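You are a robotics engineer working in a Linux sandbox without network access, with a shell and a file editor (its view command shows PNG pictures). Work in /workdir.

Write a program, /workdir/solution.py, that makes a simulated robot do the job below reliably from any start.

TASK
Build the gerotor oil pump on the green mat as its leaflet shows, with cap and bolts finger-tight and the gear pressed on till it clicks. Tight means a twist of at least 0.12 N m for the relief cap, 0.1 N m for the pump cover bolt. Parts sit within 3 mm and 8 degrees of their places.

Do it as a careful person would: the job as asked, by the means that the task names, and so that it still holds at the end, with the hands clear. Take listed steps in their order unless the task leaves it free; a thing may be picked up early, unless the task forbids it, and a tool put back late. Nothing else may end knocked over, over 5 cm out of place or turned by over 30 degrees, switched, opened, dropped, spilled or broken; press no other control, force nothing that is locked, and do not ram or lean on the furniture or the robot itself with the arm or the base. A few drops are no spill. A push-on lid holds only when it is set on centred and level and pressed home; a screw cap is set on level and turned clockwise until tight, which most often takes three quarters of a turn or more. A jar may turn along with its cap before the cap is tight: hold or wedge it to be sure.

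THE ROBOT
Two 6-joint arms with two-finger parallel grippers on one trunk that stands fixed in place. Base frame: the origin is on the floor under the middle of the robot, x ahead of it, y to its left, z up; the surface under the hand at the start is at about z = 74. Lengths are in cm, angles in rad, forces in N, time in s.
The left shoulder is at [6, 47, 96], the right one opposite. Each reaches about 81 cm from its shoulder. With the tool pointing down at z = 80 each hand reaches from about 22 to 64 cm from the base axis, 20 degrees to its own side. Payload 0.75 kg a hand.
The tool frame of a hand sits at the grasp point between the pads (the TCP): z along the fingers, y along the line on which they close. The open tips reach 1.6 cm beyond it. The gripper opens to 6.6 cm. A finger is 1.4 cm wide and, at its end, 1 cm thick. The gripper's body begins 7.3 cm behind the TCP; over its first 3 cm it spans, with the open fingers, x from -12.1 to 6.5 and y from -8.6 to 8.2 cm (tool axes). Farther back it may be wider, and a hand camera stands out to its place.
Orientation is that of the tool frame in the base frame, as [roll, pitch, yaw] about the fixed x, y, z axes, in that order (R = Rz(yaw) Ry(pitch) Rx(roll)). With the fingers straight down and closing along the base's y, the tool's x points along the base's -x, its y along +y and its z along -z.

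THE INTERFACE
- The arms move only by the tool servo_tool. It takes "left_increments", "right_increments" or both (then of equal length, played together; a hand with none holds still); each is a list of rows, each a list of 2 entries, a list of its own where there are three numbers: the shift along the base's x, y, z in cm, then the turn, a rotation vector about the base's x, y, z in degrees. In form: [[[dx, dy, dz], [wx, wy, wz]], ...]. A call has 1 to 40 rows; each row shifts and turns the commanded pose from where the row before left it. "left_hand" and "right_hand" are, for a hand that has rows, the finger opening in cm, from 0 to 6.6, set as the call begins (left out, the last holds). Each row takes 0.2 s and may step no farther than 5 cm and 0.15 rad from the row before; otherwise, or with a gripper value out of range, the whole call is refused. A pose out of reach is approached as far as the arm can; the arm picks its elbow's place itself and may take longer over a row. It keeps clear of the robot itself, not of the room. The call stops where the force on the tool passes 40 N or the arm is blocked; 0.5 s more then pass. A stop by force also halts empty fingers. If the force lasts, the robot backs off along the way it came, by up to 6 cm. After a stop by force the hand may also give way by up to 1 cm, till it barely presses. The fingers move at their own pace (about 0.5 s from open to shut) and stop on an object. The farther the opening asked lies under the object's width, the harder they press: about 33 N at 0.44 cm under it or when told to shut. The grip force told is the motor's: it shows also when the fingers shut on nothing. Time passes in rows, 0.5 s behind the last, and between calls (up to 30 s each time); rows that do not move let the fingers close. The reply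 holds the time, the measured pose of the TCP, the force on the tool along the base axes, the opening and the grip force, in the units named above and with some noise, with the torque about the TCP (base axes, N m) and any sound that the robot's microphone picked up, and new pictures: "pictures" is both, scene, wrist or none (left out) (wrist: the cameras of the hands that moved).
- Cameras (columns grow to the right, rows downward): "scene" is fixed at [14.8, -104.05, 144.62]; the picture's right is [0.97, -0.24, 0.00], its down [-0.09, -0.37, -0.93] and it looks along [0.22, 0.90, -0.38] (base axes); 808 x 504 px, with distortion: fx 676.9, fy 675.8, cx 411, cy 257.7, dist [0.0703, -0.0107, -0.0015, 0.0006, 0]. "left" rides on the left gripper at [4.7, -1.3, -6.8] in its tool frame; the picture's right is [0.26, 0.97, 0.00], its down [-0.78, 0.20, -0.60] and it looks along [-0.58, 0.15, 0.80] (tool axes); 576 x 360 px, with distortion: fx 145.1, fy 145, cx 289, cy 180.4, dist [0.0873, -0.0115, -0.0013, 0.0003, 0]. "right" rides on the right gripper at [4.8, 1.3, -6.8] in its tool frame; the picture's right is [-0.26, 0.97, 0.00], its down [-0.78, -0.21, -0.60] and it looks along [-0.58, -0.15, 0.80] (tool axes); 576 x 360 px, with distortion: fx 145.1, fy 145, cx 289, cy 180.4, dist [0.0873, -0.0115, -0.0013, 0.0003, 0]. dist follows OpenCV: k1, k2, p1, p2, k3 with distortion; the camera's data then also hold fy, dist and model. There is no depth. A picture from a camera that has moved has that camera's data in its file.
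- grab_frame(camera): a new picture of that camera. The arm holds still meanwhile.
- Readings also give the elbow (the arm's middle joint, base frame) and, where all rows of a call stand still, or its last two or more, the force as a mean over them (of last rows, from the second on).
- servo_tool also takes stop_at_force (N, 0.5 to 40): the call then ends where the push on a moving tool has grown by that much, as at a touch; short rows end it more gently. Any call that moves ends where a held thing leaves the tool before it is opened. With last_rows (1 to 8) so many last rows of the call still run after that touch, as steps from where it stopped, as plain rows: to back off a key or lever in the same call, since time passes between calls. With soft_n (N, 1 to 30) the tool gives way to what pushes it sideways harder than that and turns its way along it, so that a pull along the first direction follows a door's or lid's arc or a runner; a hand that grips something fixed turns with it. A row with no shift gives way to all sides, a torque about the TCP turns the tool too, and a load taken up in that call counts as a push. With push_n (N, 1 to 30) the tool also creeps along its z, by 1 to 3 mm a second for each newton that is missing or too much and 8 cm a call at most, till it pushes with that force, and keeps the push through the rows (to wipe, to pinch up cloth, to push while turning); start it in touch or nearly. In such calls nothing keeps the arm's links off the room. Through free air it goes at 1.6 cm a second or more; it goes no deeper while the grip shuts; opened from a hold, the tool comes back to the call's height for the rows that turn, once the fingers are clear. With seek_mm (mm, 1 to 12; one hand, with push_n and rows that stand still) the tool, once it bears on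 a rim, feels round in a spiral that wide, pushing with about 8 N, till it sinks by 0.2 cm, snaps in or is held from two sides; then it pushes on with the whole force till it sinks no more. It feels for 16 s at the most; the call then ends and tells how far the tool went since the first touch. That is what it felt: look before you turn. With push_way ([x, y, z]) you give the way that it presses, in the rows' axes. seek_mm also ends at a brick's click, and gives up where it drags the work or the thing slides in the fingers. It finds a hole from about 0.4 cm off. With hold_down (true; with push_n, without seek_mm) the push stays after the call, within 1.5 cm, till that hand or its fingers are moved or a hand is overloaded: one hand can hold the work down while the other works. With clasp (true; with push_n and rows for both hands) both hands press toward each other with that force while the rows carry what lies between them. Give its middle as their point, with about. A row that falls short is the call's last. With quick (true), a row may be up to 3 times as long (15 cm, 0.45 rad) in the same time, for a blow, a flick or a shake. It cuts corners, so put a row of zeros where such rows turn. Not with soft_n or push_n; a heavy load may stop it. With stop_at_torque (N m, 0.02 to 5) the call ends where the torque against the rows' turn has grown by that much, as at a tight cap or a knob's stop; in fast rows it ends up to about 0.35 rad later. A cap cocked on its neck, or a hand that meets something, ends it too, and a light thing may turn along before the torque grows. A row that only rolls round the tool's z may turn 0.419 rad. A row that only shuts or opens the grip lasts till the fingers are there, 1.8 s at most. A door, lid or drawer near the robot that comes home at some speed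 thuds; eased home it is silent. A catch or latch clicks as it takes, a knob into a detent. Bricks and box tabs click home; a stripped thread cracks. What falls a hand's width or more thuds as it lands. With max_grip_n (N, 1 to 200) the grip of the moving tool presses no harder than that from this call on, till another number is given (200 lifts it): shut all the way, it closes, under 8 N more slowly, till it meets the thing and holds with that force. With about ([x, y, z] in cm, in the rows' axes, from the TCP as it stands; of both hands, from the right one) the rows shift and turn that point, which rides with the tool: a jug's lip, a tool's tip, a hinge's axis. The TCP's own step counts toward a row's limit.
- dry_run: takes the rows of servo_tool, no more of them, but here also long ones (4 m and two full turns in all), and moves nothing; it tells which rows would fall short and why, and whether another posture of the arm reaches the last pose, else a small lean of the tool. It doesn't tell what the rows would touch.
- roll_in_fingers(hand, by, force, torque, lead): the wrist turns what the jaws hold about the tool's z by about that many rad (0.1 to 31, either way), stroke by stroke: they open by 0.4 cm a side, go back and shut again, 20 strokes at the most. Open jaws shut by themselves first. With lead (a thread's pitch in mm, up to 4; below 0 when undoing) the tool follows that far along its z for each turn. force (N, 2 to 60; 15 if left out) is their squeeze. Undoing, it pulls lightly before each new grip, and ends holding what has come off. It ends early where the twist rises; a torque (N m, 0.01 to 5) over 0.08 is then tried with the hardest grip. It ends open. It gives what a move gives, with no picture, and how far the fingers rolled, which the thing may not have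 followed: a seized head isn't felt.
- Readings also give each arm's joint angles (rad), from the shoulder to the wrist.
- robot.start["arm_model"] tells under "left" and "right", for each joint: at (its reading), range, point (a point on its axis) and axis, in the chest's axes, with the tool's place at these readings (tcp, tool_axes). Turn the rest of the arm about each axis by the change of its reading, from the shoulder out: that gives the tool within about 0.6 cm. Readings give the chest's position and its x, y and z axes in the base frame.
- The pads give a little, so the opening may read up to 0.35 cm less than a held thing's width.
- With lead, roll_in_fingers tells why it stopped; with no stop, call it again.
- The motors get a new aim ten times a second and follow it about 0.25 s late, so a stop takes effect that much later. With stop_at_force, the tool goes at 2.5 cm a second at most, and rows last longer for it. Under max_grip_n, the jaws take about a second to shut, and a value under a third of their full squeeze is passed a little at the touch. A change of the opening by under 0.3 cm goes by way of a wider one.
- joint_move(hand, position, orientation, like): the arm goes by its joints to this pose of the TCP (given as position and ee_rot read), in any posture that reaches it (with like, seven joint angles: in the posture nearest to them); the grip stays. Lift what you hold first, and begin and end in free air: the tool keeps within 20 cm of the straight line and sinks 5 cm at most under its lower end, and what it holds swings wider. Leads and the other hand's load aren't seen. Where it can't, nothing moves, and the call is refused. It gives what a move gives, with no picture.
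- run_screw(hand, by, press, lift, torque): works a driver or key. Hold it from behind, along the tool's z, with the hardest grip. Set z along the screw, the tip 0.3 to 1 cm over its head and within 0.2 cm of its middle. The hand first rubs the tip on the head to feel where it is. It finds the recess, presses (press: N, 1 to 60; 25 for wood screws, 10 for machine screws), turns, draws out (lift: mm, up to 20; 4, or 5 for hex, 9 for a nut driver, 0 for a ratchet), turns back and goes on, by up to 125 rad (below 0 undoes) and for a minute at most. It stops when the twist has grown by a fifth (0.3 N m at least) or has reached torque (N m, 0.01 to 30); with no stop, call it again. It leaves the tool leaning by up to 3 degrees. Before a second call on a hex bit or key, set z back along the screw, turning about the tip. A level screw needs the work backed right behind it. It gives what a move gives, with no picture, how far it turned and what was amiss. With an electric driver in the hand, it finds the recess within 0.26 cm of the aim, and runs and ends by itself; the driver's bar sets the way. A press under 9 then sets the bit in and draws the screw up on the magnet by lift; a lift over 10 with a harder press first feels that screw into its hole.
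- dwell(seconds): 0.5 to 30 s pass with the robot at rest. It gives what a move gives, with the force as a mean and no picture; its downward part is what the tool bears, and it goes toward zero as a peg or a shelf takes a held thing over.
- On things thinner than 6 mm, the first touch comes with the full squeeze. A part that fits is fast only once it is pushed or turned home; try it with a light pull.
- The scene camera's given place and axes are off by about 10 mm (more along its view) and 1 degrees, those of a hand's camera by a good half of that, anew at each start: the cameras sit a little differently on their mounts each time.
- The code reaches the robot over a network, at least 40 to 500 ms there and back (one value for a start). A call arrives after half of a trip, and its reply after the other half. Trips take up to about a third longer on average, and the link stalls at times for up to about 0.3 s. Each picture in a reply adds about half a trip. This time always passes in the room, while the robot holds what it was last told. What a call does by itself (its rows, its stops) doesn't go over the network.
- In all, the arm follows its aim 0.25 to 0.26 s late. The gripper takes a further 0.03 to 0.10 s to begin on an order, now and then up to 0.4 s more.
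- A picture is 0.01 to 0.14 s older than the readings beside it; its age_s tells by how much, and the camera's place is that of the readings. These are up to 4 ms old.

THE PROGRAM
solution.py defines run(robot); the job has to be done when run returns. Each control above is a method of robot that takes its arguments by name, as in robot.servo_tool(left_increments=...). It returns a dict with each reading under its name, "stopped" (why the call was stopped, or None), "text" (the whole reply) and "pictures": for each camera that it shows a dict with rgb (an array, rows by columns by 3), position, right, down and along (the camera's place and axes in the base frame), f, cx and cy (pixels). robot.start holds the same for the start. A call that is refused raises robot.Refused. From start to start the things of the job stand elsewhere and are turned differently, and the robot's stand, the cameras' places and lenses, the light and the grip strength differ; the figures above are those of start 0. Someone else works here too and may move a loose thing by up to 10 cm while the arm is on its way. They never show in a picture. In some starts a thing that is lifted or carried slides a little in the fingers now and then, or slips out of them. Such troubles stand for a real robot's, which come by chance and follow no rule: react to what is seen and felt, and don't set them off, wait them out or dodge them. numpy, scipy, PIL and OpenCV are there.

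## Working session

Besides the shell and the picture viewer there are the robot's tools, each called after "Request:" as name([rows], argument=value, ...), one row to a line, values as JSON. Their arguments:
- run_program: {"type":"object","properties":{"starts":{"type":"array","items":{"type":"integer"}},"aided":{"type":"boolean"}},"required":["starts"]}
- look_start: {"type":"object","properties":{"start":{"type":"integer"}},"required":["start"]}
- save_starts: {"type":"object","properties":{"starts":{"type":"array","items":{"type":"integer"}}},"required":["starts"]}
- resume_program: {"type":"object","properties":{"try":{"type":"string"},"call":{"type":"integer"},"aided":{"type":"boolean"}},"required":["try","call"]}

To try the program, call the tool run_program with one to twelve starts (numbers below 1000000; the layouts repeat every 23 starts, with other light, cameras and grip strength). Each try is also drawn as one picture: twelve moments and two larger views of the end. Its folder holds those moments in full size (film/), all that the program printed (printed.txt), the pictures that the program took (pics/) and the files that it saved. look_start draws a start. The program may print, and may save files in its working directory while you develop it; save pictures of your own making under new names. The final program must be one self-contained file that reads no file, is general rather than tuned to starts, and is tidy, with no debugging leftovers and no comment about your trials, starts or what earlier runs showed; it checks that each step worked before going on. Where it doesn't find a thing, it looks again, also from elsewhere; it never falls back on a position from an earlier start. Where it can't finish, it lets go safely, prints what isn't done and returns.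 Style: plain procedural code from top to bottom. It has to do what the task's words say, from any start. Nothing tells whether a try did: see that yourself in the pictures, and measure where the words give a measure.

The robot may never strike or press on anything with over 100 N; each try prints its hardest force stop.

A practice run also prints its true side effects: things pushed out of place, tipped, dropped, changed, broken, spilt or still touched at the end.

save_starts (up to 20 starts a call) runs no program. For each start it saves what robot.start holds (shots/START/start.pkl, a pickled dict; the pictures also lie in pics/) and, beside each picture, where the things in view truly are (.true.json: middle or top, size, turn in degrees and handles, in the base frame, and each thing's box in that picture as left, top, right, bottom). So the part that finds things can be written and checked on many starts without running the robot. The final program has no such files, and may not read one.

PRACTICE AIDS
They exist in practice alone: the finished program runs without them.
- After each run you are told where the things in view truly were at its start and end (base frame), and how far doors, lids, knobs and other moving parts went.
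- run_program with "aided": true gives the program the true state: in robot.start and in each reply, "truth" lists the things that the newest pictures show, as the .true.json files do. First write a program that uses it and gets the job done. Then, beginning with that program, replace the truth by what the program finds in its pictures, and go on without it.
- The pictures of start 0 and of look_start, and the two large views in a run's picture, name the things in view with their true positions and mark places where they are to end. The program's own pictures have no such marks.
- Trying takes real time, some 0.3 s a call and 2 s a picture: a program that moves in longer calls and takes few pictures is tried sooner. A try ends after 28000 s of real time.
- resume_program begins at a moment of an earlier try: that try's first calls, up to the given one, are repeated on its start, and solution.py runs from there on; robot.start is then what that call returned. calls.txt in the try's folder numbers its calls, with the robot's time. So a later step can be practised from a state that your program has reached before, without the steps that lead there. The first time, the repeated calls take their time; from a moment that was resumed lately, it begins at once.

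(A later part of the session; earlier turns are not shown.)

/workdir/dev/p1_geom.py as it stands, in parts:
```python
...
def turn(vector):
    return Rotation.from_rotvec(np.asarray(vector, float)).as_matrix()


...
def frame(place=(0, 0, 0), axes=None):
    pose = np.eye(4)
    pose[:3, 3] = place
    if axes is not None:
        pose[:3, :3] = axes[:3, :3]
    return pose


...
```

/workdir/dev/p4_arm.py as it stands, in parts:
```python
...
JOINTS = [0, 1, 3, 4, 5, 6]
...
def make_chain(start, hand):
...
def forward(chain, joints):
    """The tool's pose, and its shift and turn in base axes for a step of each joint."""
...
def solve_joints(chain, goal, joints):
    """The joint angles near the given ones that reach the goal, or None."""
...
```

```bash
cd /workdir/dev; cat > c_fric.py <<'E'
from p4_arm import *
import pickle
np.set_printoptions(suppress=True,precision=1,linewidth=200)
def readT(st,h): return frame(st[h+'_position'],Rotation.from_euler('xyz',st[h+'_ee_rot']).as_matrix())
ALL=[]
for run in ('005_start2','005_start20','005_start11','006_start8','007_start8','008_start8'):
    st=pickle.load(open(f'../runs/{run}/start.pkl','rb')); L=pickle.load(open(f'../runs/{run}/log.pkl','rb'))
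    for h in ('left','right'):
        ch=make_chain(st,h); cmd=readT(st,h); D=[]; qp=np.array(st[h+'_joint angles'])[JOINTS]; qc=qp
        for n,t,k,r in L:
            rows=k.get(h+'_increments')
            if not rows: continue
            path=[qc]
            for d,w in rows:
                cmd=frame(cmd[:3,3]+d,turn(np.radians(w))@cmd[:3,:3]); path.append(solve_joints(ch,cmd,path[-1]))
            qc=path[-1]; path=np.array(path)
            q=solve_joints(ch,readT(r,h),np.array(r[h+'_joint angles'])[JOINTS]); J=forward(ch,q)[1]
            tau=J[:3].T@np.array(r[h+'_force'])/100+J[3:].T@np.array(r[h+'_ft_torque'])
            # direction of last substantial motion
            dr=np.zeros(6)
            for j in range(6):
                d=qc[j]-path[::-1,j]; big=np.flatnonzero(np.abs(d)>.06)
                if len(big) and (d[:big[0]]*np.sign(d[big[0]])>-.002).all(): dr[j]=np.sign(d[big[0]])
            D.append(np.r_[qc-q,tau,dr,q,J[2]]); qp=q
        if len(D)<10: continue
        D=np.array(D); ALL.append(D); print(run,h,len(D))
        for j in range(6):
            e=D[:,j]*1e3; tau=D[:,6+j]; A=np.c_[tau,np.ones(len(e))]; x=np.linalg.lstsq(A,e,rcond=None)[0]
            f=lambda s:(f'{e[D[:,12+j]==s].mean():6.1f}+-{e[D[:,12+j]==s].std():4.1f} tau {tau[D[:,12+j]==s].mean():5.2f}+-{tau[D[:,12+j]==s].std():4.2f}' if (D[:,12+j]==s).sum()>1 else '')
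            if run in('005_start2','005_start20','008_start8'): print('  ',j,f'kp {-1e3/x[0]:7.1f} e0 {x[1]:5.1f} res {(e-A@x).std():4.1f} | + {f(1)} | - {f(-1)}')
pickle.dump(ALL,open('fric.pkl','wb'))
E
python3 c_fric.py
```

```text
005_start2 left 74
   0 kp   356.3 e0   4.4 res  4.0 | +    8.3+- 5.6 tau -0.25+-0.30 | -    1.6+- 2.9 tau  0.05+-0.25
   1 kp  -200.6 e0 -18.5 res 19.8 | +    8.2+- 7.8 tau  1.47+-1.74 | -  -35.7+- 9.4 tau -0.50+-1.46
   2 kp   558.0 e0   4.1 res 18.7 | +   14.1+-16.2 tau -5.10+-0.86 | -   -9.1+-14.1 tau  5.40+-0.74
   3 kp -1363.9 e0 -12.3 res  8.7 | +  | - 
   4 kp  1246.3 e0 -14.3 res 22.4 | +   -5.9+-18.4 tau -2.48+-3.04 | -  -12.5+-21.5 tau  2.54+-2.62
   5 kp    19.2 e0   6.9 res  6.0 | +    9.1+- 7.0 tau -0.01+-0.03 | -    3.1+- 4.4 tau  0.02+-0.02
005_start2 right 68
   0 kp   423.3 e0   6.2 res  3.7 | +    6.7+- 1.9 tau -0.05+-0.26 | -    9.1+- 3.8 tau  0.12+-0.20
   1 kp  -218.1 e0  -9.1 res 23.1 | +   17.5+- 7.0 tau  0.95+-1.50 | -  -30.3+- 9.6 tau -0.16+-1.29
   2 kp   416.1 e0 -13.4 res 16.6 | +    0.9+-18.8 tau -4.80+-0.74 | -  -28.2+-12.5 tau  4.36+-1.16
   3 kp   223.7 e0 -15.2 res  9.3 | +  | - 
   4 kp -32367.7 e0  -6.9 res 18.0 | +   -1.5+-17.3 tau -2.09+-2.67 | -  -12.0+-19.7 tau  1.08+-2.99
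   5 kp  -819.0 e0   9.1 res  7.5 | +   13.0+- 9.6 tau -0.02+-0.03 | -    5.2+- 5.9 tau  0.04+-0.03
005_start20 left 68
   0 kp   270.0 e0   4.2 res  5.3 | +   12.0+- 5.1 tau -0.22+-0.10 | -    1.8+- 4.3 tau  0.34+-0.33
   1 kp  -584.7 e0 -10.7 res 25.0 | +   11.6+-11.5 tau  0.65+-1.64 | -  -31.8+-14.8 tau  0.28+-1.46
   2 kp   357.5 e0  -3.2 res 18.4 | +   10.4+-17.9 tau -4.37+-0.78 | -  -13.3+-20.9 tau  4.75+-0.63
   3 kp   130.8 e0  -9.7 res 11.7 | +  | - 
   4 kp -1698.1 e0  -9.4 res 19.3 | +   -8.9+-19.3 tau -1.90+-2.59 | -  -11.9+-20.6 tau  1.19+-2.78
   5 kp    17.0 e0   4.4 res  7.6 | +    8.7+- 7.9 tau -0.03+-0.04 | -    2.6+- 3.5 tau  0.03+-0.02
005_start20 right 62
   0 kp   305.7 e0   5.3 res  5.8 | +    9.1+- 2.8 tau -0.06+-0.35 | -   -1.8+- 3.4 tau  0.43+-0.18
   1 kp  -164.9 e0 -20.7 res 22.5 | +    7.3+-14.8 tau  1.44+-1.80 | -  -40.2+-13.3 tau -0.62+-0.96
   2 kp   428.2 e0   7.1 res 22.7 | +   15.2+-16.1 tau -4.98+-0.84 | -  -11.2+-28.9 tau  5.51+-0.52
   3 kp  -154.0 e0 -14.8 res 11.8 | +  | - 
   4 kp  5856.4 e0 -14.1 res 22.2 | +  -16.5+-25.0 tau -2.81+-2.88 | -  -11.7+-23.1 tau  1.53+-3.29
   5 kp   -24.5 e0   8.0 res  7.4 | +    4.4+- 7.0 tau -0.02+-0.01 | -    7.0+- 6.9 tau  0.01+-0.03
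005_start11 left 50
005_start11 right 68
006_start8 left 70
007_start8 left 36
008_start8 left 43
   0 kp   409.8 e0   4.8 res  2.2 | +  | - 
   1 kp   156.9 e0  -1.2 res 13.7 | +   15.7+- 0.8 tau -0.62+-2.08 | - 
   2 kp   634.1 e0 -18.8 res  7.0 | +  -12.6+- 3.0 tau -3.36+-0.95 | -  -29.2+- 6.4 tau  4.32+-0.11
   3 kp   490.0 e0 -11.4 res  1.8 | +  | - 
   4 kp -1621.7 e0   6.3 res  3.9 | +  | -    3.6+- 0.3 tau  1.42+-1.69
   5 kp    21.6 e0  10.3 res  2.8 | +  | - 
```

```bash
cd /workdir && ls -la . dev runs && cat dev/p1_geom.py dev/p2_shape.py
```

```text
.:
total 44
drwxr-xr-x  8 agent agent 4096 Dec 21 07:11 .
drwxr-xr-x 22 root  root  4096 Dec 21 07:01 ..
drwxr-xr-x  3 agent agent 4096 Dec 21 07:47 dev
drwxr-xr-x  2 agent agent 4096 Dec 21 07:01 pics
drwxr-xr-x 10 agent agent 4096 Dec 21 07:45 runs
drwxr-xr-x 25 agent agent 4096 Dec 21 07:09 shots
-rw-r--r--  1 agent agent 1419 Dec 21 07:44 solution.py
drwxr-xr-x  3 agent agent 4096 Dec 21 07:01 start0
-rw-r--r--  1 agent agent  517 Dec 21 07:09 tools_show.py
drwxr-xr-x  2 agent agent 4096 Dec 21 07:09 v

dev:
total 392
drwxr-xr-x 3 agent agent   4096 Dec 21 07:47 .
drwxr-xr-x 8 agent agent   4096 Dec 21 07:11 ..
drwxr-xr-x 2 agent agent   4096 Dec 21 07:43 __pycache__
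-rw-r--r-- 1 agent agent   1819 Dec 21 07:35 c_all.py
-rw-r--r-- 1 agent agent  12018 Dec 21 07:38 c_all.txt
-rw-r--r-- 1 agent agent    839 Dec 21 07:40 c_all2.py
-rw-r--r-- 1 agent agent   1706 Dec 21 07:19 c_body.py
-rw-r--r-- 1 agent agent   3880 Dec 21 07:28 c_finger.py
-rw-r--r-- 1 agent agent   1996 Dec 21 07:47 c_fric.py
-rw-r--r-- 1 agent agent   1436 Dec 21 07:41 c_kin.py
-rw-r--r-- 1 agent agent   1771 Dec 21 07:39 c_shapes.py
-rw-r--r-- 1 agent agent   2164 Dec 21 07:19 calib.py
-rw-r--r-- 1 agent agent 151133 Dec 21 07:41 cams.pkl
-rw-r--r-- 1 agent agent    849 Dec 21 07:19 dbg.py
-rw-r--r-- 1 agent agent   3096 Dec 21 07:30 ex.py
-rw-r--r-- 1 agent agent 129806 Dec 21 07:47 fric.pkl
-rw-r--r-- 1 agent agent    849 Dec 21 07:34 geo.py
-rw-r--r-- 1 agent agent   3041 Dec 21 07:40 models0.py
-rw-r--r-- 1 agent agent   7769 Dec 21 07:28 mounts.pkl
-rw-r--r-- 1 agent agent   1488 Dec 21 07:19 p1_geom.py
-rw-r--r-- 1 agent agent   5178 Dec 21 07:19 p2_shape.py
-rw-r--r-- 1 agent agent   9266 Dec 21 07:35 p3_fit.py
-rw-r--r-- 1 agent agent   2078 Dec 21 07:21 p4_arm.py
-rw-r--r-- 1 agent agent   1538 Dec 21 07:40 par.pkl
-rw-r--r-- 1 agent agent    757 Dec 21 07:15 view.py

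runs:
total 40
drwxr-xr-x 10 agent agent 4096 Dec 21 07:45 .
drwxr-xr-x  8 agent agent 4096 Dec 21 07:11 ..
drwxr-xr-x  4 agent agent 4096 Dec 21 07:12 003_start0
drwxr-xr-x  4 agent agent 4096 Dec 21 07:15 004_start16
drwxr-xr-x  4 agent agent 4096 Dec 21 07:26 005_start11
drwxr-xr-x  4 agent agent 4096 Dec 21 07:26 005_start2
drwxr-xr-x  4 agent agent 4096 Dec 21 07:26 005_start20
drwxr-xr-x  4 agent agent 4096 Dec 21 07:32 006_start8
drwxr-xr-x  4 agent agent 4096 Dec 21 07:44 007_start8
drwxr-xr-x  4 agent agent 4096 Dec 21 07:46 008_start8
import cv2
import numpy as np
from scipy.spatial import cKDTree
from scipy.spatial.transform import Rotation

# ---------------------------------------------------------------- rigid motions (cm, rad)

UP = np.array([0.0, 0.0, 1.0])


def turn(vector):
    return Rotation.from_rotvec(np.asarray(vector, float)).as_matrix()


def turn_vector(matrix):
    return Rotation.from_matrix(matrix[:3, :3]).as_rotvec()


def frame(place=(0, 0, 0), axes=None):
    pose = np.eye(4)
    pose[:3, 3] = place
    if axes is not None:
        pose[:3, :3] = axes[:3, :3]
    return pose


def upright(x, y, z, yaw=0.0):
    return frame((x, y, z), turn(UP * yaw))


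def inverse(pose):
    return frame(-pose[:3, :3].T @ pose[:3, 3], pose[:3, :3].T)


def carry(pose, points):
    return np.asarray(points, float) @ pose[:3, :3].T + pose[:3, 3]


def nudge(step):
    return frame(step[:3], turn(step[3:]))


def difference(pose, other):
    """The step (shift, turn), in the axes of pose, that leads from pose to other."""
    step = inverse(pose) @ other
    return np.r_[step[:3, 3], turn_vector(step)]


def yaw_of(pose):
    return np.arctan2(pose[1, 0] - pose[0, 1], pose[0, 0] + pose[1, 1])


def lean_of(pose):
    return np.arccos(np.clip(pose[2, 2], -1, 1))


def wrap(angle, period=2 * np.pi):
    return (angle + period / 2) % period - period / 2


def heading(angle):
    return np.array([np.cos(angle), np.sin(angle), 0.0])


def length(vector):
    return float(np.linalg.norm(vector))

from p1_geom import *
# ---------------------------------------------------------------- shapes made of upright prisms

CELL = 0.025


def ring(radius, at=(0, 0), count=None):
    """An outline round a point; the radius is a number or a function of the angle."""
    count = count or (120 if callable(radius) else int(max(24, 30 * radius)))
    angle = np.arange(count) * 2 * np.pi / count
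    radius = radius(angle) if callable(radius) else radius
    return np.c_[radius * np.cos(angle), radius * np.sin(angle)] + at


def polygon(corners, spacing=0.15):
    corners = np.asarray(corners, float)
    return np.vstack([np.linspace(a, b, max(2, int(length(b - a) / spacing)), endpoint=False)
                      for a, b in zip(corners, np.roll(corners, -1, 0))])


def box(x0, x1, y0, y1, spacing=0.2):
    return polygon([(x0, y0), (x1, y0), (x1, y1), (x0, y1)], spacing)


def hexagon(flats):
    return polygon(ring(flats / np.sqrt(3), count=6), 0.1)


def filled(shape, points, layer="solid"):
    low, high = shape[layer]
    cell = np.rint((points[..., :2] - shape["corner"]) / CELL).astype(int)
    column = np.clip(cell[..., 0], 0, low.shape[1] - 1)
    row = np.clip(cell[..., 1], 0, low.shape[0] - 1)
    return (points[..., 2] > low[row, column]) & (points[..., 2] < high[row, column])


def make_shape(prisms):
    """Prisms are (outline, foot, top, kind). Kinds: solid, hole, and blank for a solid whose edges are not used."""
    outlines = np.vstack([prism[0] for prism in prisms])
    corner = outlines.min(0) - 0.2
    size = np.ceil((outlines.max(0) + 0.2 - corner) / CELL).astype(int)[::-1]
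    low, high = np.full(size, 99, np.float32), np.full(size, -99, np.float32)
    for outline, foot, top, kind in prisms:
        inside = np.zeros(size, np.uint8)
        cv2.fillPoly(inside, [np.rint((outline - corner) / CELL * 16).astype(np.int32)], 1, shift=4)
        inside = inside > 0
        if kind == "hole":
            high[inside] = np.minimum(high[inside], foot)
        else:
            low[inside], high[inside] = np.minimum(low[inside], foot), np.maximum(high[inside], top)
    kernel = np.ones((3, 3), np.uint8)
    shape = {"corner": corner, "solid": (low, high), "walls": [],
             "core": (cv2.dilate(low, kernel) + 0.02, cv2.erode(high, kernel) - 0.02),
             "bounds": np.array([[*corner, low.min()], [*(outlines.max(0) + 0.2), high.max()]])}
    edges = []
    for number, (outline, foot, top, kind) in enumerate(prisms):
        if kind == "blank":
            continue
        along = np.c_[np.roll(outline, -1, 0) - outline, np.zeros(len(outline))]
        middle = np.c_[outline, np.zeros(len(outline))] + along / 2
        along /= np.linalg.norm(along, axis=1, keepdims=True)
        outward = np.cross(along, UP) * (-1 if kind == "hole" else 1)
        shape["walls"].append((outline, outward, foot, top, number))
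        for level, height in enumerate((foot, top)):
            points = middle + UP * height
            count = sum(filled(shape, points + 0.06 * (a * outward + b * UP)).astype(int)
                        for a in (-1, 1) for b in (-1, 1))
            label = np.full(len(points), 3 * number + level)
            edges.append(np.c_[points, along, label, np.where(count == 1, 1.0, 0.25)][count % 2 == 1])
    shape["edges"] = np.vstack(edges)
    return shape


def hidden_by(shape, points, eye):
    """Which points the shape hides from the eye; all in the shape's own frame."""
    ray = eye - points
    reach = np.linalg.norm(ray, axis=1, keepdims=True)
    ray = ray / reach + 1e-9
    near, far = (shape["bounds"][0] - points) / ray, (shape["bounds"][1] - points) / ray
    first = np.maximum(np.minimum(near, far).max(1), 0.08)
    last = np.minimum(np.maximum(near, far).min(1), reach[:, 0])
    hidden = np.zeros(len(points), bool)
    cross = last > first
    if cross.any():
        steps = first[cross, None] + (last - first)[cross, None] * np.linspace(0, 1, 45) ** 1.5
        hidden[cross] = filled(shape, points[cross, None] + ray[cross, None] * steps[..., None], "core").any(1)
    return hidden


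def edges_seen(shape, eye):
    """Rows of point, direction, label and weight for the edges that an eye in the shape's frame sees."""
    edges = [shape["edges"]]
    for outline, outward, foot, top, number in shape["walls"]:
        facing = ((eye[:2] - (outline + np.roll(outline, -1, 0)) / 2) * outward[:, :2]).sum(1) > 0
        before = np.roll(outward, 1, 0)
        contour = facing != np.roll(facing, 1)
        crease = facing & ((outward * before).sum(1) < 0.7)
        heights = np.arange(foot + 0.1, top - 0.05, 0.12)
        for index in np.flatnonzero(contour | crease):
            points = np.c_[np.tile(outline[index], (len(heights), 1)), heights]
            out = outward[index] + before[index]
            out *= 0.06 / max(length(out), 1e-6)
            points = points[filled(shape, points - out) & ~filled(shape, points + out)]
            rest = [0, 0, 1, 3 * number + 2, 1.0 if contour[index] else 0.25]
            edges.append(np.c_[points, np.tile(rest, (len(points), 1))])
    edges = np.vstack(edges)
    return edges[~hidden_by(shape, edges[:, :3], eye)]
```

```bash
cd /workdir && cat dev/p3_fit.py dev/p4_arm.py dev/ex.py
```

```text
from p2_shape import *
# ---------------------------------------------------------------- pictures and edge fitting


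def make_view(picture):
    axes = np.array([picture["right"], picture["down"], picture["along"]], float).T
    rgb = np.asarray(picture["rgb"], np.float32)
    return {"rgb": rgb, "tone": cv2.GaussianBlur(rgb, (0, 0), 0.5),
            "told": frame(picture["position"], turn(turn_vector(axes))),
            "focus": np.array([picture["f"], picture.get("fy", picture["f"])]),
            "centre": np.array([picture["cx"], picture["cy"]]),
            "lens": np.asarray(picture.get("dist", np.zeros(5)), float),
            "covered": np.zeros(rgb.shape[:2], bool)}


def project(view, points):
    """Pixels of points that are given in the camera's frame; far outside for what the lens can't see."""
    depth = np.maximum(points[..., 2], 1e-3)
    x, y = points[..., 0] / depth, points[..., 1] / depth
    k1, k2, p1, p2, k3 = view["lens"]
    square = np.minimum(x * x + y * y, 5.0)
    gain = 1 + square * (k1 + square * (k2 + square * k3))
    bent = np.stack([x * gain + 2 * p1 * x * y + p2 * (square + 2 * np.minimum(x * x, 5)),
                     y * gain + 2 * p2 * x * y + p1 * (square + 2 * np.minimum(y * y, 5))], -1)
    return np.clip(bent * view["focus"] + view["centre"], -5000, 5000)


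def sample(image, pixels, mode=cv2.INTER_CUBIC):
    flat = pixels.reshape(-1, 2).astype(np.float32)
    count = len(flat)
    flat = np.vstack([flat, np.zeros((256 - count % 256, 2), np.float32)]).reshape(-1, 256, 2)
    values = cv2.remap(image, flat, None, mode, borderMode=cv2.BORDER_REPLICATE)
    return values.reshape(-1, *image.shape[2:])[:count].reshape(*pixels.shape[:-1], *image.shape[2:])


def in_sight(view, pixels):
    rows, columns = view["covered"].shape
    inside = (pixels > 3).all(-1) & (pixels[..., 0] < columns - 4) & (pixels[..., 1] < rows - 4)
    cell = np.rint(np.where(inside[..., None], pixels, 0)).astype(int)
    return inside & ~view["covered"][cell[..., 1], cell[..., 0]]


def outline_in(view, pose, pieces, screens=()):
    """The edges that the view shows of a thing. The pose leads from its frame to the camera's;
    pieces are (shape, pose in the thing), screens (shape, pose in the camera) may hide them."""
    eye = inverse(pose)[:3, 3]
    found = []
    for number, (shape, place) in enumerate(pieces):
        edges = edges_seen(shape, carry(inverse(place), eye))
        edges[:, :3], edges[:, 3:6] = carry(place, edges[:, :3]), edges[:, 3:6] @ place[:3, :3].T
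        edges[:, 6] += 100 * number
        others = [piece for index, piece in enumerate(pieces) if index != number]
        for other, where in others + [(screen, inverse(pose) @ where) for screen, where in screens]:
            back = inverse(where)
            edges = edges[~hidden_by(other, carry(back, edges[:, :3]), carry(back, eye))]
        found.append(edges)
    edges = np.vstack(found)
    pixels = project(view, carry(pose, edges[:, :3]))
    along = project(view, carry(pose, edges[:, :3] + 0.02 * edges[:, 3:6])) - pixels
    stretch = np.linalg.norm(along, axis=1)
    keep = in_sight(view, pixels) & (stretch > 0.2 * np.median(np.r_[stretch, 1e-3]))
    edges, pixels, along = edges[keep], pixels[keep], along[keep] / stretch[keep, None]
    normal = np.c_[along[:, 1], -along[:, 0]]
    weight = edges[:, 7].copy()
    if len(edges) > 1:
        a, b = cKDTree(pixels).query_pairs(2.6, output_type="ndarray").T
        same = edges[a, 6] == edges[b, 6]
        weight /= np.maximum(1, (1 + np.bincount(np.r_[a[same], b[same]], minlength=len(edges))) / 3.5)
        gap = np.abs(((pixels[a] - pixels[b]) * normal[a]).sum(1))
        crowded = ~same & (np.abs((normal[a] * normal[b]).sum(1)) > 0.8) & (gap > 0.35)
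        weight[np.unique(np.r_[a[crowded], b[crowded]])] *= 0.2
    return {"points": edges[:, :3], "pixels": pixels, "normal": normal, "weight": weight, "label": edges[:, 6]}


def edge_offsets(view, pixels, normal, reach):
    """How far along each normal the most likely edge lies, and how clear it is (0 to 1)."""
    offsets = np.arange(-reach - 1, reach + 1.01, 0.5)
    colour = sample(view["tone"], pixels[:, None] + normal[:, None] * offsets[None, :, None])
    slope = np.linalg.norm(colour[:, 2:] - colour[:, :-2], axis=2)
    offsets = offsets[2:-2]
    left, middle, right = slope[:, :-2], slope[:, 1:-1], slope[:, 2:]
    floor = 6 + 0.05 * colour.mean((1, 2))[:, None]
    clear = middle ** 2 / (middle ** 2 + floor ** 2) * (middle >= left) * (middle > right)
    best = (clear * middle ** 0.4 * np.exp(-0.7 * (offsets / reach) ** 2)).argmax(1)
    pick = np.arange(len(pixels)), best
    bend = np.minimum(left[pick] - 2 * middle[pick] + right[pick], -1e-6)
    return offsets[best] + 0.5 * np.clip(0.5 * (left[pick] - right[pick]) / bend, -0.5, 0.5), clear[pick]


def edge_rates(view, pose, points, normal):
    """How the edges move along their normals for each of the six steps of the thing in its own frame."""
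    pixels = project(view, carry(pose, points))
    moves = [np.tile(axis, (len(points), 1)) for axis in np.eye(3)] + [np.cross(axis, points) for axis in np.eye(3)]
    return np.stack([((project(view, carry(pose, points + 1e-4 * move)) - pixels) * normal).sum(1) * 1e4
                     for move in moves], 1)


def trust(*spread):
    return np.diag(1 / np.square(np.array(spread, float)))


def fit_pose(view, pose, pieces, stiffness, prior=None, screens=(), reaches=(4, 3, 2, 1.5, 1.5)):
    """Fits a thing's pose in the camera to the picture's edges. Stiffness ties it to the prior pose."""
    prior = pose if prior is None else prior
    fit = {"pose": pose, "score": 0.0, "count": 0.0, "information": np.zeros((6, 6))}
    for reach in reaches:
        seen = outline_in(view, pose, pieces, screens)
        if len(seen["points"]) < 6:
            return dict(fit, score=0.0)
        offset, clear = edge_offsets(view, seen["pixels"], seen["normal"], reach)
        rates = edge_rates(view, pose, seen["points"], seen["normal"])
        away, step = difference(prior, pose), np.zeros(6)
        for softness in (reach, reach / 2, reach / 4, reach / 4):
            weight = seen["weight"] * clear / (1 + ((offset - rates @ step) / softness) ** 2) / 0.5 ** 2
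            information = rates.T @ (rates * weight[:, None])
            step = np.linalg.solve(information + stiffness, rates.T @ (weight * offset) - stiffness @ away)
        pose = pose @ nudge(step)
        miss = offset - rates @ step
        match = clear * np.exp(-0.5 * (miss / 0.6) ** 2)
        fit = {"pose": pose, "score": float(np.average(match, weights=seen["weight"])),
               "count": float(seen["weight"].sum()), "information": information,
               "seen": seen, "match": match, "miss": miss}
    return fit


def edge_map(image, blur):
    """For each pixel, the two parts of its edge direction doubled, each scaled by how clear the edge is."""
    across, down = (cv2.Sobel(image, cv2.CV_32F, a, 1 - a, ksize=3, scale=0.125) for a in (1, 0))
    xx, yy, xy = (across * across).sum(2), (down * down).sum(2), (across * down).sum(2)
    size = xx + yy + (5 + 0.04 * image.mean(2)) ** 2
    return cv2.GaussianBlur(np.dstack([(xx - yy) / size, 2 * xy / size]), (0, 0), blur)


def doubled(normal):
    return np.c_[normal[:, 0] ** 2 - normal[:, 1] ** 2, 2 * normal[:, 0] * normal[:, 1]]


def best_shifts(view, pixels, normal, weight, reach, count):
    """The shifts in pixels, within the reach, that lay these edge points best on the picture's edges."""
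    if "edges" not in view:
        view["edges"] = edge_map(view["tone"], 0.9) * ~view["covered"][..., None]
    reach = int(np.ceil(reach))
    padded = np.pad(view["edges"], ((reach, reach), (reach, reach), (0, 0)))
    total = np.zeros((2 * reach + 1, 2 * reach + 1), np.float32)
    for (column, row), way in zip(np.rint(pixels).astype(int), (doubled(normal) * weight[:, None]).astype(np.float32)):
        total += padded[row:row + 2 * reach + 1, column:column + 2 * reach + 1] @ way
    total /= weight.sum()
    rows, columns = np.nonzero(total == cv2.dilate(total, np.ones((5, 5), np.uint8)))
    order = np.argsort(-total[rows, columns])[:count]
    return [(total[rows[i], columns[i]], np.array([columns[i], rows[i]]) - reach) for i in order]


def search_pose(view, pose, pieces, stiffness, reach, screens=(), count=2):
    """Like fit_pose, for a thing that may lie up to so many pixels from where it is expected."""
    seen = outline_in(view, pose, pieces, screens)
    fits = [{"pose": pose, "score": 0.0, "count": 0.0}]
    if len(seen["points"]) >= 6:
        normal = np.vstack([np.tile(axis, (len(seen["points"]), 1)) for axis in np.eye(2)])
        rates = edge_rates(view, pose, np.vstack([seen["points"]] * 2), normal)
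        weight = np.tile(seen["weight"], 2)[:, None] * 20 / seen["weight"].sum()
        for _, shift in best_shifts(view, seen["pixels"], seen["normal"], seen["weight"], reach, count):
            step = np.linalg.solve(rates.T @ (rates * weight) + stiffness, (rates * weight).T @ (normal @ shift))
            fits.append(fit_pose(view, pose @ nudge(step), pieces, stiffness, pose, screens, (3, 2.5, 2, 1.5, 1.5)))
    return max(fits, key=lambda fit: fit["score"])

from p3_fit import *
# ---------------------------------------------------------------- arm kinematics

JOINTS = [0, 1, 3, 4, 5, 6]
DOWN = np.diag([-1.0, 1.0, -1.0])


def make_chain(start, hand):
    model = start["arm_model"][hand]
    chest = frame(start["chest position"], np.array(start["chest axes"], float).T)
    axes = np.array(model["axis"], float)[JOINTS] @ chest[:3, :3].T
    tool = turn(turn_vector(np.array(model["tool_axes"], float).T))
    return {"at": np.array(model["at"], float)[JOINTS], "range": np.array(model["range"], float)[JOINTS],
            "points": carry(chest, np.array(model["point"], float)[JOINTS]),
            "axes": axes / np.linalg.norm(axes, axis=1, keepdims=True), "tool": chest @ frame(model["tcp"], tool)}


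def forward(chain, joints):
    """The tool's pose, and its shift and turn in base axes for a step of each joint."""
    turns = Rotation.from_rotvec(chain["axes"] * (joints - chain["at"])[:, None]).as_matrix()
    pose, points, axes = np.eye(4), [], []
    for point, axis, matrix in zip(chain["points"], chain["axes"], turns):
        points.append(carry(pose, point))
        axes.append(pose[:3, :3] @ axis)
        pose = pose @ frame(point - matrix @ point, matrix)
    pose = pose @ chain["tool"]
    return pose, np.vstack([np.cross(axes, pose[:3, 3] - points).T, np.transpose(axes)])


def gap(pose, goal):
    """The shift and turn, in base axes, from a pose to a goal."""
    return np.r_[goal[:3, 3] - pose[:3, 3], turn_vector(goal[:3, :3] @ pose[:3, :3].T)]


def solve_joints(chain, goal, joints):
    """The joint angles near the given ones that reach the goal, or None."""
    scale = np.array([1, 1, 1, 20, 20, 20])
    for _ in range(40):
        pose, rates = forward(chain, joints)
        miss, rates = gap(pose, goal) * scale, rates * scale[:, None]
        if length(miss) < 0.002:
            return joints
        step = np.linalg.solve(rates.T @ rates + 0.02 * np.eye(6), rates.T @ miss)
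        joints = np.clip(joints + step / max(1, np.abs(step).max() / 0.4), *chain["range"].T)
    return None

import numpy as np, pickle, os, sys, time
from scipy.spatial.transform import Rotation as Rot
SH={'left':np.array([6,47,96.]),'right':np.array([6,-47,96.])}
class S: pass
def init(robot):
    S.robot=robot; S.last=robot.start; S.log=[]; S.model=robot.start.get('arm_model')
def pose(h,r=None):
    r=r or S.last
    return np.array(r[h+'_position'],float),Rot.from_euler('xyz',r[h+'_ee_rot']).as_matrix()
def call(name,tag='',**k):
    r=getattr(S.robot,name)(**k)
    if 'left_position' in r: S.last=r
    S.log.append((name,tag,k,r))
    return r
def save(): pickle.dump(S.log,open('log.pkl','wb'))
def ori(az,tilt=0.,roll=0.):
    """fingers down, camera looking toward azimuth az (deg); tilt outward; roll about tool z"""
    D=np.diag([-1.,1,-1])
    return Rot.from_euler('z',az,degrees=True).as_matrix()@Rot.from_euler('y',-tilt,degrees=True).as_matrix()@D@Rot.from_euler('z',roll,degrees=True).as_matrix()
def azim(h,p): return np.degrees(np.arctan2(p[1]-SH[h][1],p[0]-SH[h][0]))
def goto(h,p,R=None,step=2.5,settle=2,tag='',**k):
    p0,R0=pose(h)
    d=np.array(p,float)-p0
    w=np.zeros(3) if R is None else Rot.from_matrix(R@R0.T).as_rotvec()
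    n=int(min(40-settle,max(1,np.ceil(np.linalg.norm(d)/step),np.ceil(np.linalg.norm(w)/0.12))))
    rows=[[(d/n).tolist(),np.degrees(w/n).tolist()]]*n+[[[0,0,0],[0,0,0]]]*settle
    return call('servo_tool',tag,**{h+'_increments':rows},**k)
def show(h,r=None,t=''):
    r=r or S.last
    print(t,r['time'],r[h+'_position'],r[h+'_ee_rot'],'F',r[h+'_force'],'T',r[h+'_ft_torque'],'w',r[h+'_gripper_width'],r[h+'_gripper_force'],r['stopped'])
def truth(name,r=None):
    r=r or S.robot.start
    return [t for t in r['truth'] if t['name']==name]

from p4_arm import *
def init2(robot,st=None):
    init(robot); st=st or robot.start
    S.chain={h:make_chain(st,h) for h in SH}
    S.cmd={h:readT(h) for h in SH}
def readT(h,r=None): return frame(*pose(h,r))
def readq(h,r=None): return np.array((r or S.last)[h+'_joint angles'])[JOINTS]
def rows_to(T0,Ts):
    rows=[]
    for T in Ts:
        g=gap(T0,T); rows.append([g[:3].tolist(),np.degrees(g[3:]).tolist()]); T0=T
    return rows
def jmove(h,T,tag='',step=2.5,still=2,**k):
    ch=S.chain[h]; q0=solve_joints(ch,S.cmd[h],readq(h)); q1=solve_joints(ch,T,q0)
    if q1 is None or q1[2]<0.12: print('unreachable',tag); return None
    n=int(np.ceil(max(1,length(T[:3,3]-S.cmd[h][:3,3])/step,np.abs(q1-q0).max()/0.09,length(gap(S.cmd[h],T)[3:])/0.09)))
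    Ts=[forward(ch,q0+(q1-q0)*(i+1)/n)[0] for i in range(n-1)]+[T]*(1+still)
    while Ts:
        r=call('servo_tool',tag,**{h+'_increments':rows_to(S.cmd[h],Ts[:40])},**(k if len(Ts)<=40 else {})); S.cmd[h]=Ts[:40][-1]; Ts=Ts[40:]
    if r['stopped']: print('STOP',r['stopped'])
    return r
def need_tilt(h,p,lim=58.5):
    r=np.hypot(*(np.array(p)-SH[h])[:2])
    for t in range(0,60):
        if np.hypot(r-20*np.sin(np.radians(t)),p[2]+20*np.cos(np.radians(t))-96)<lim: return t
    return 90
def quiet():
    sys.stdout=open('out.txt','w',buffering=1)
PARK={'left':frame([22,32,106],ori(-43)),'right':frame([22,-32,106],ori(43))}
```

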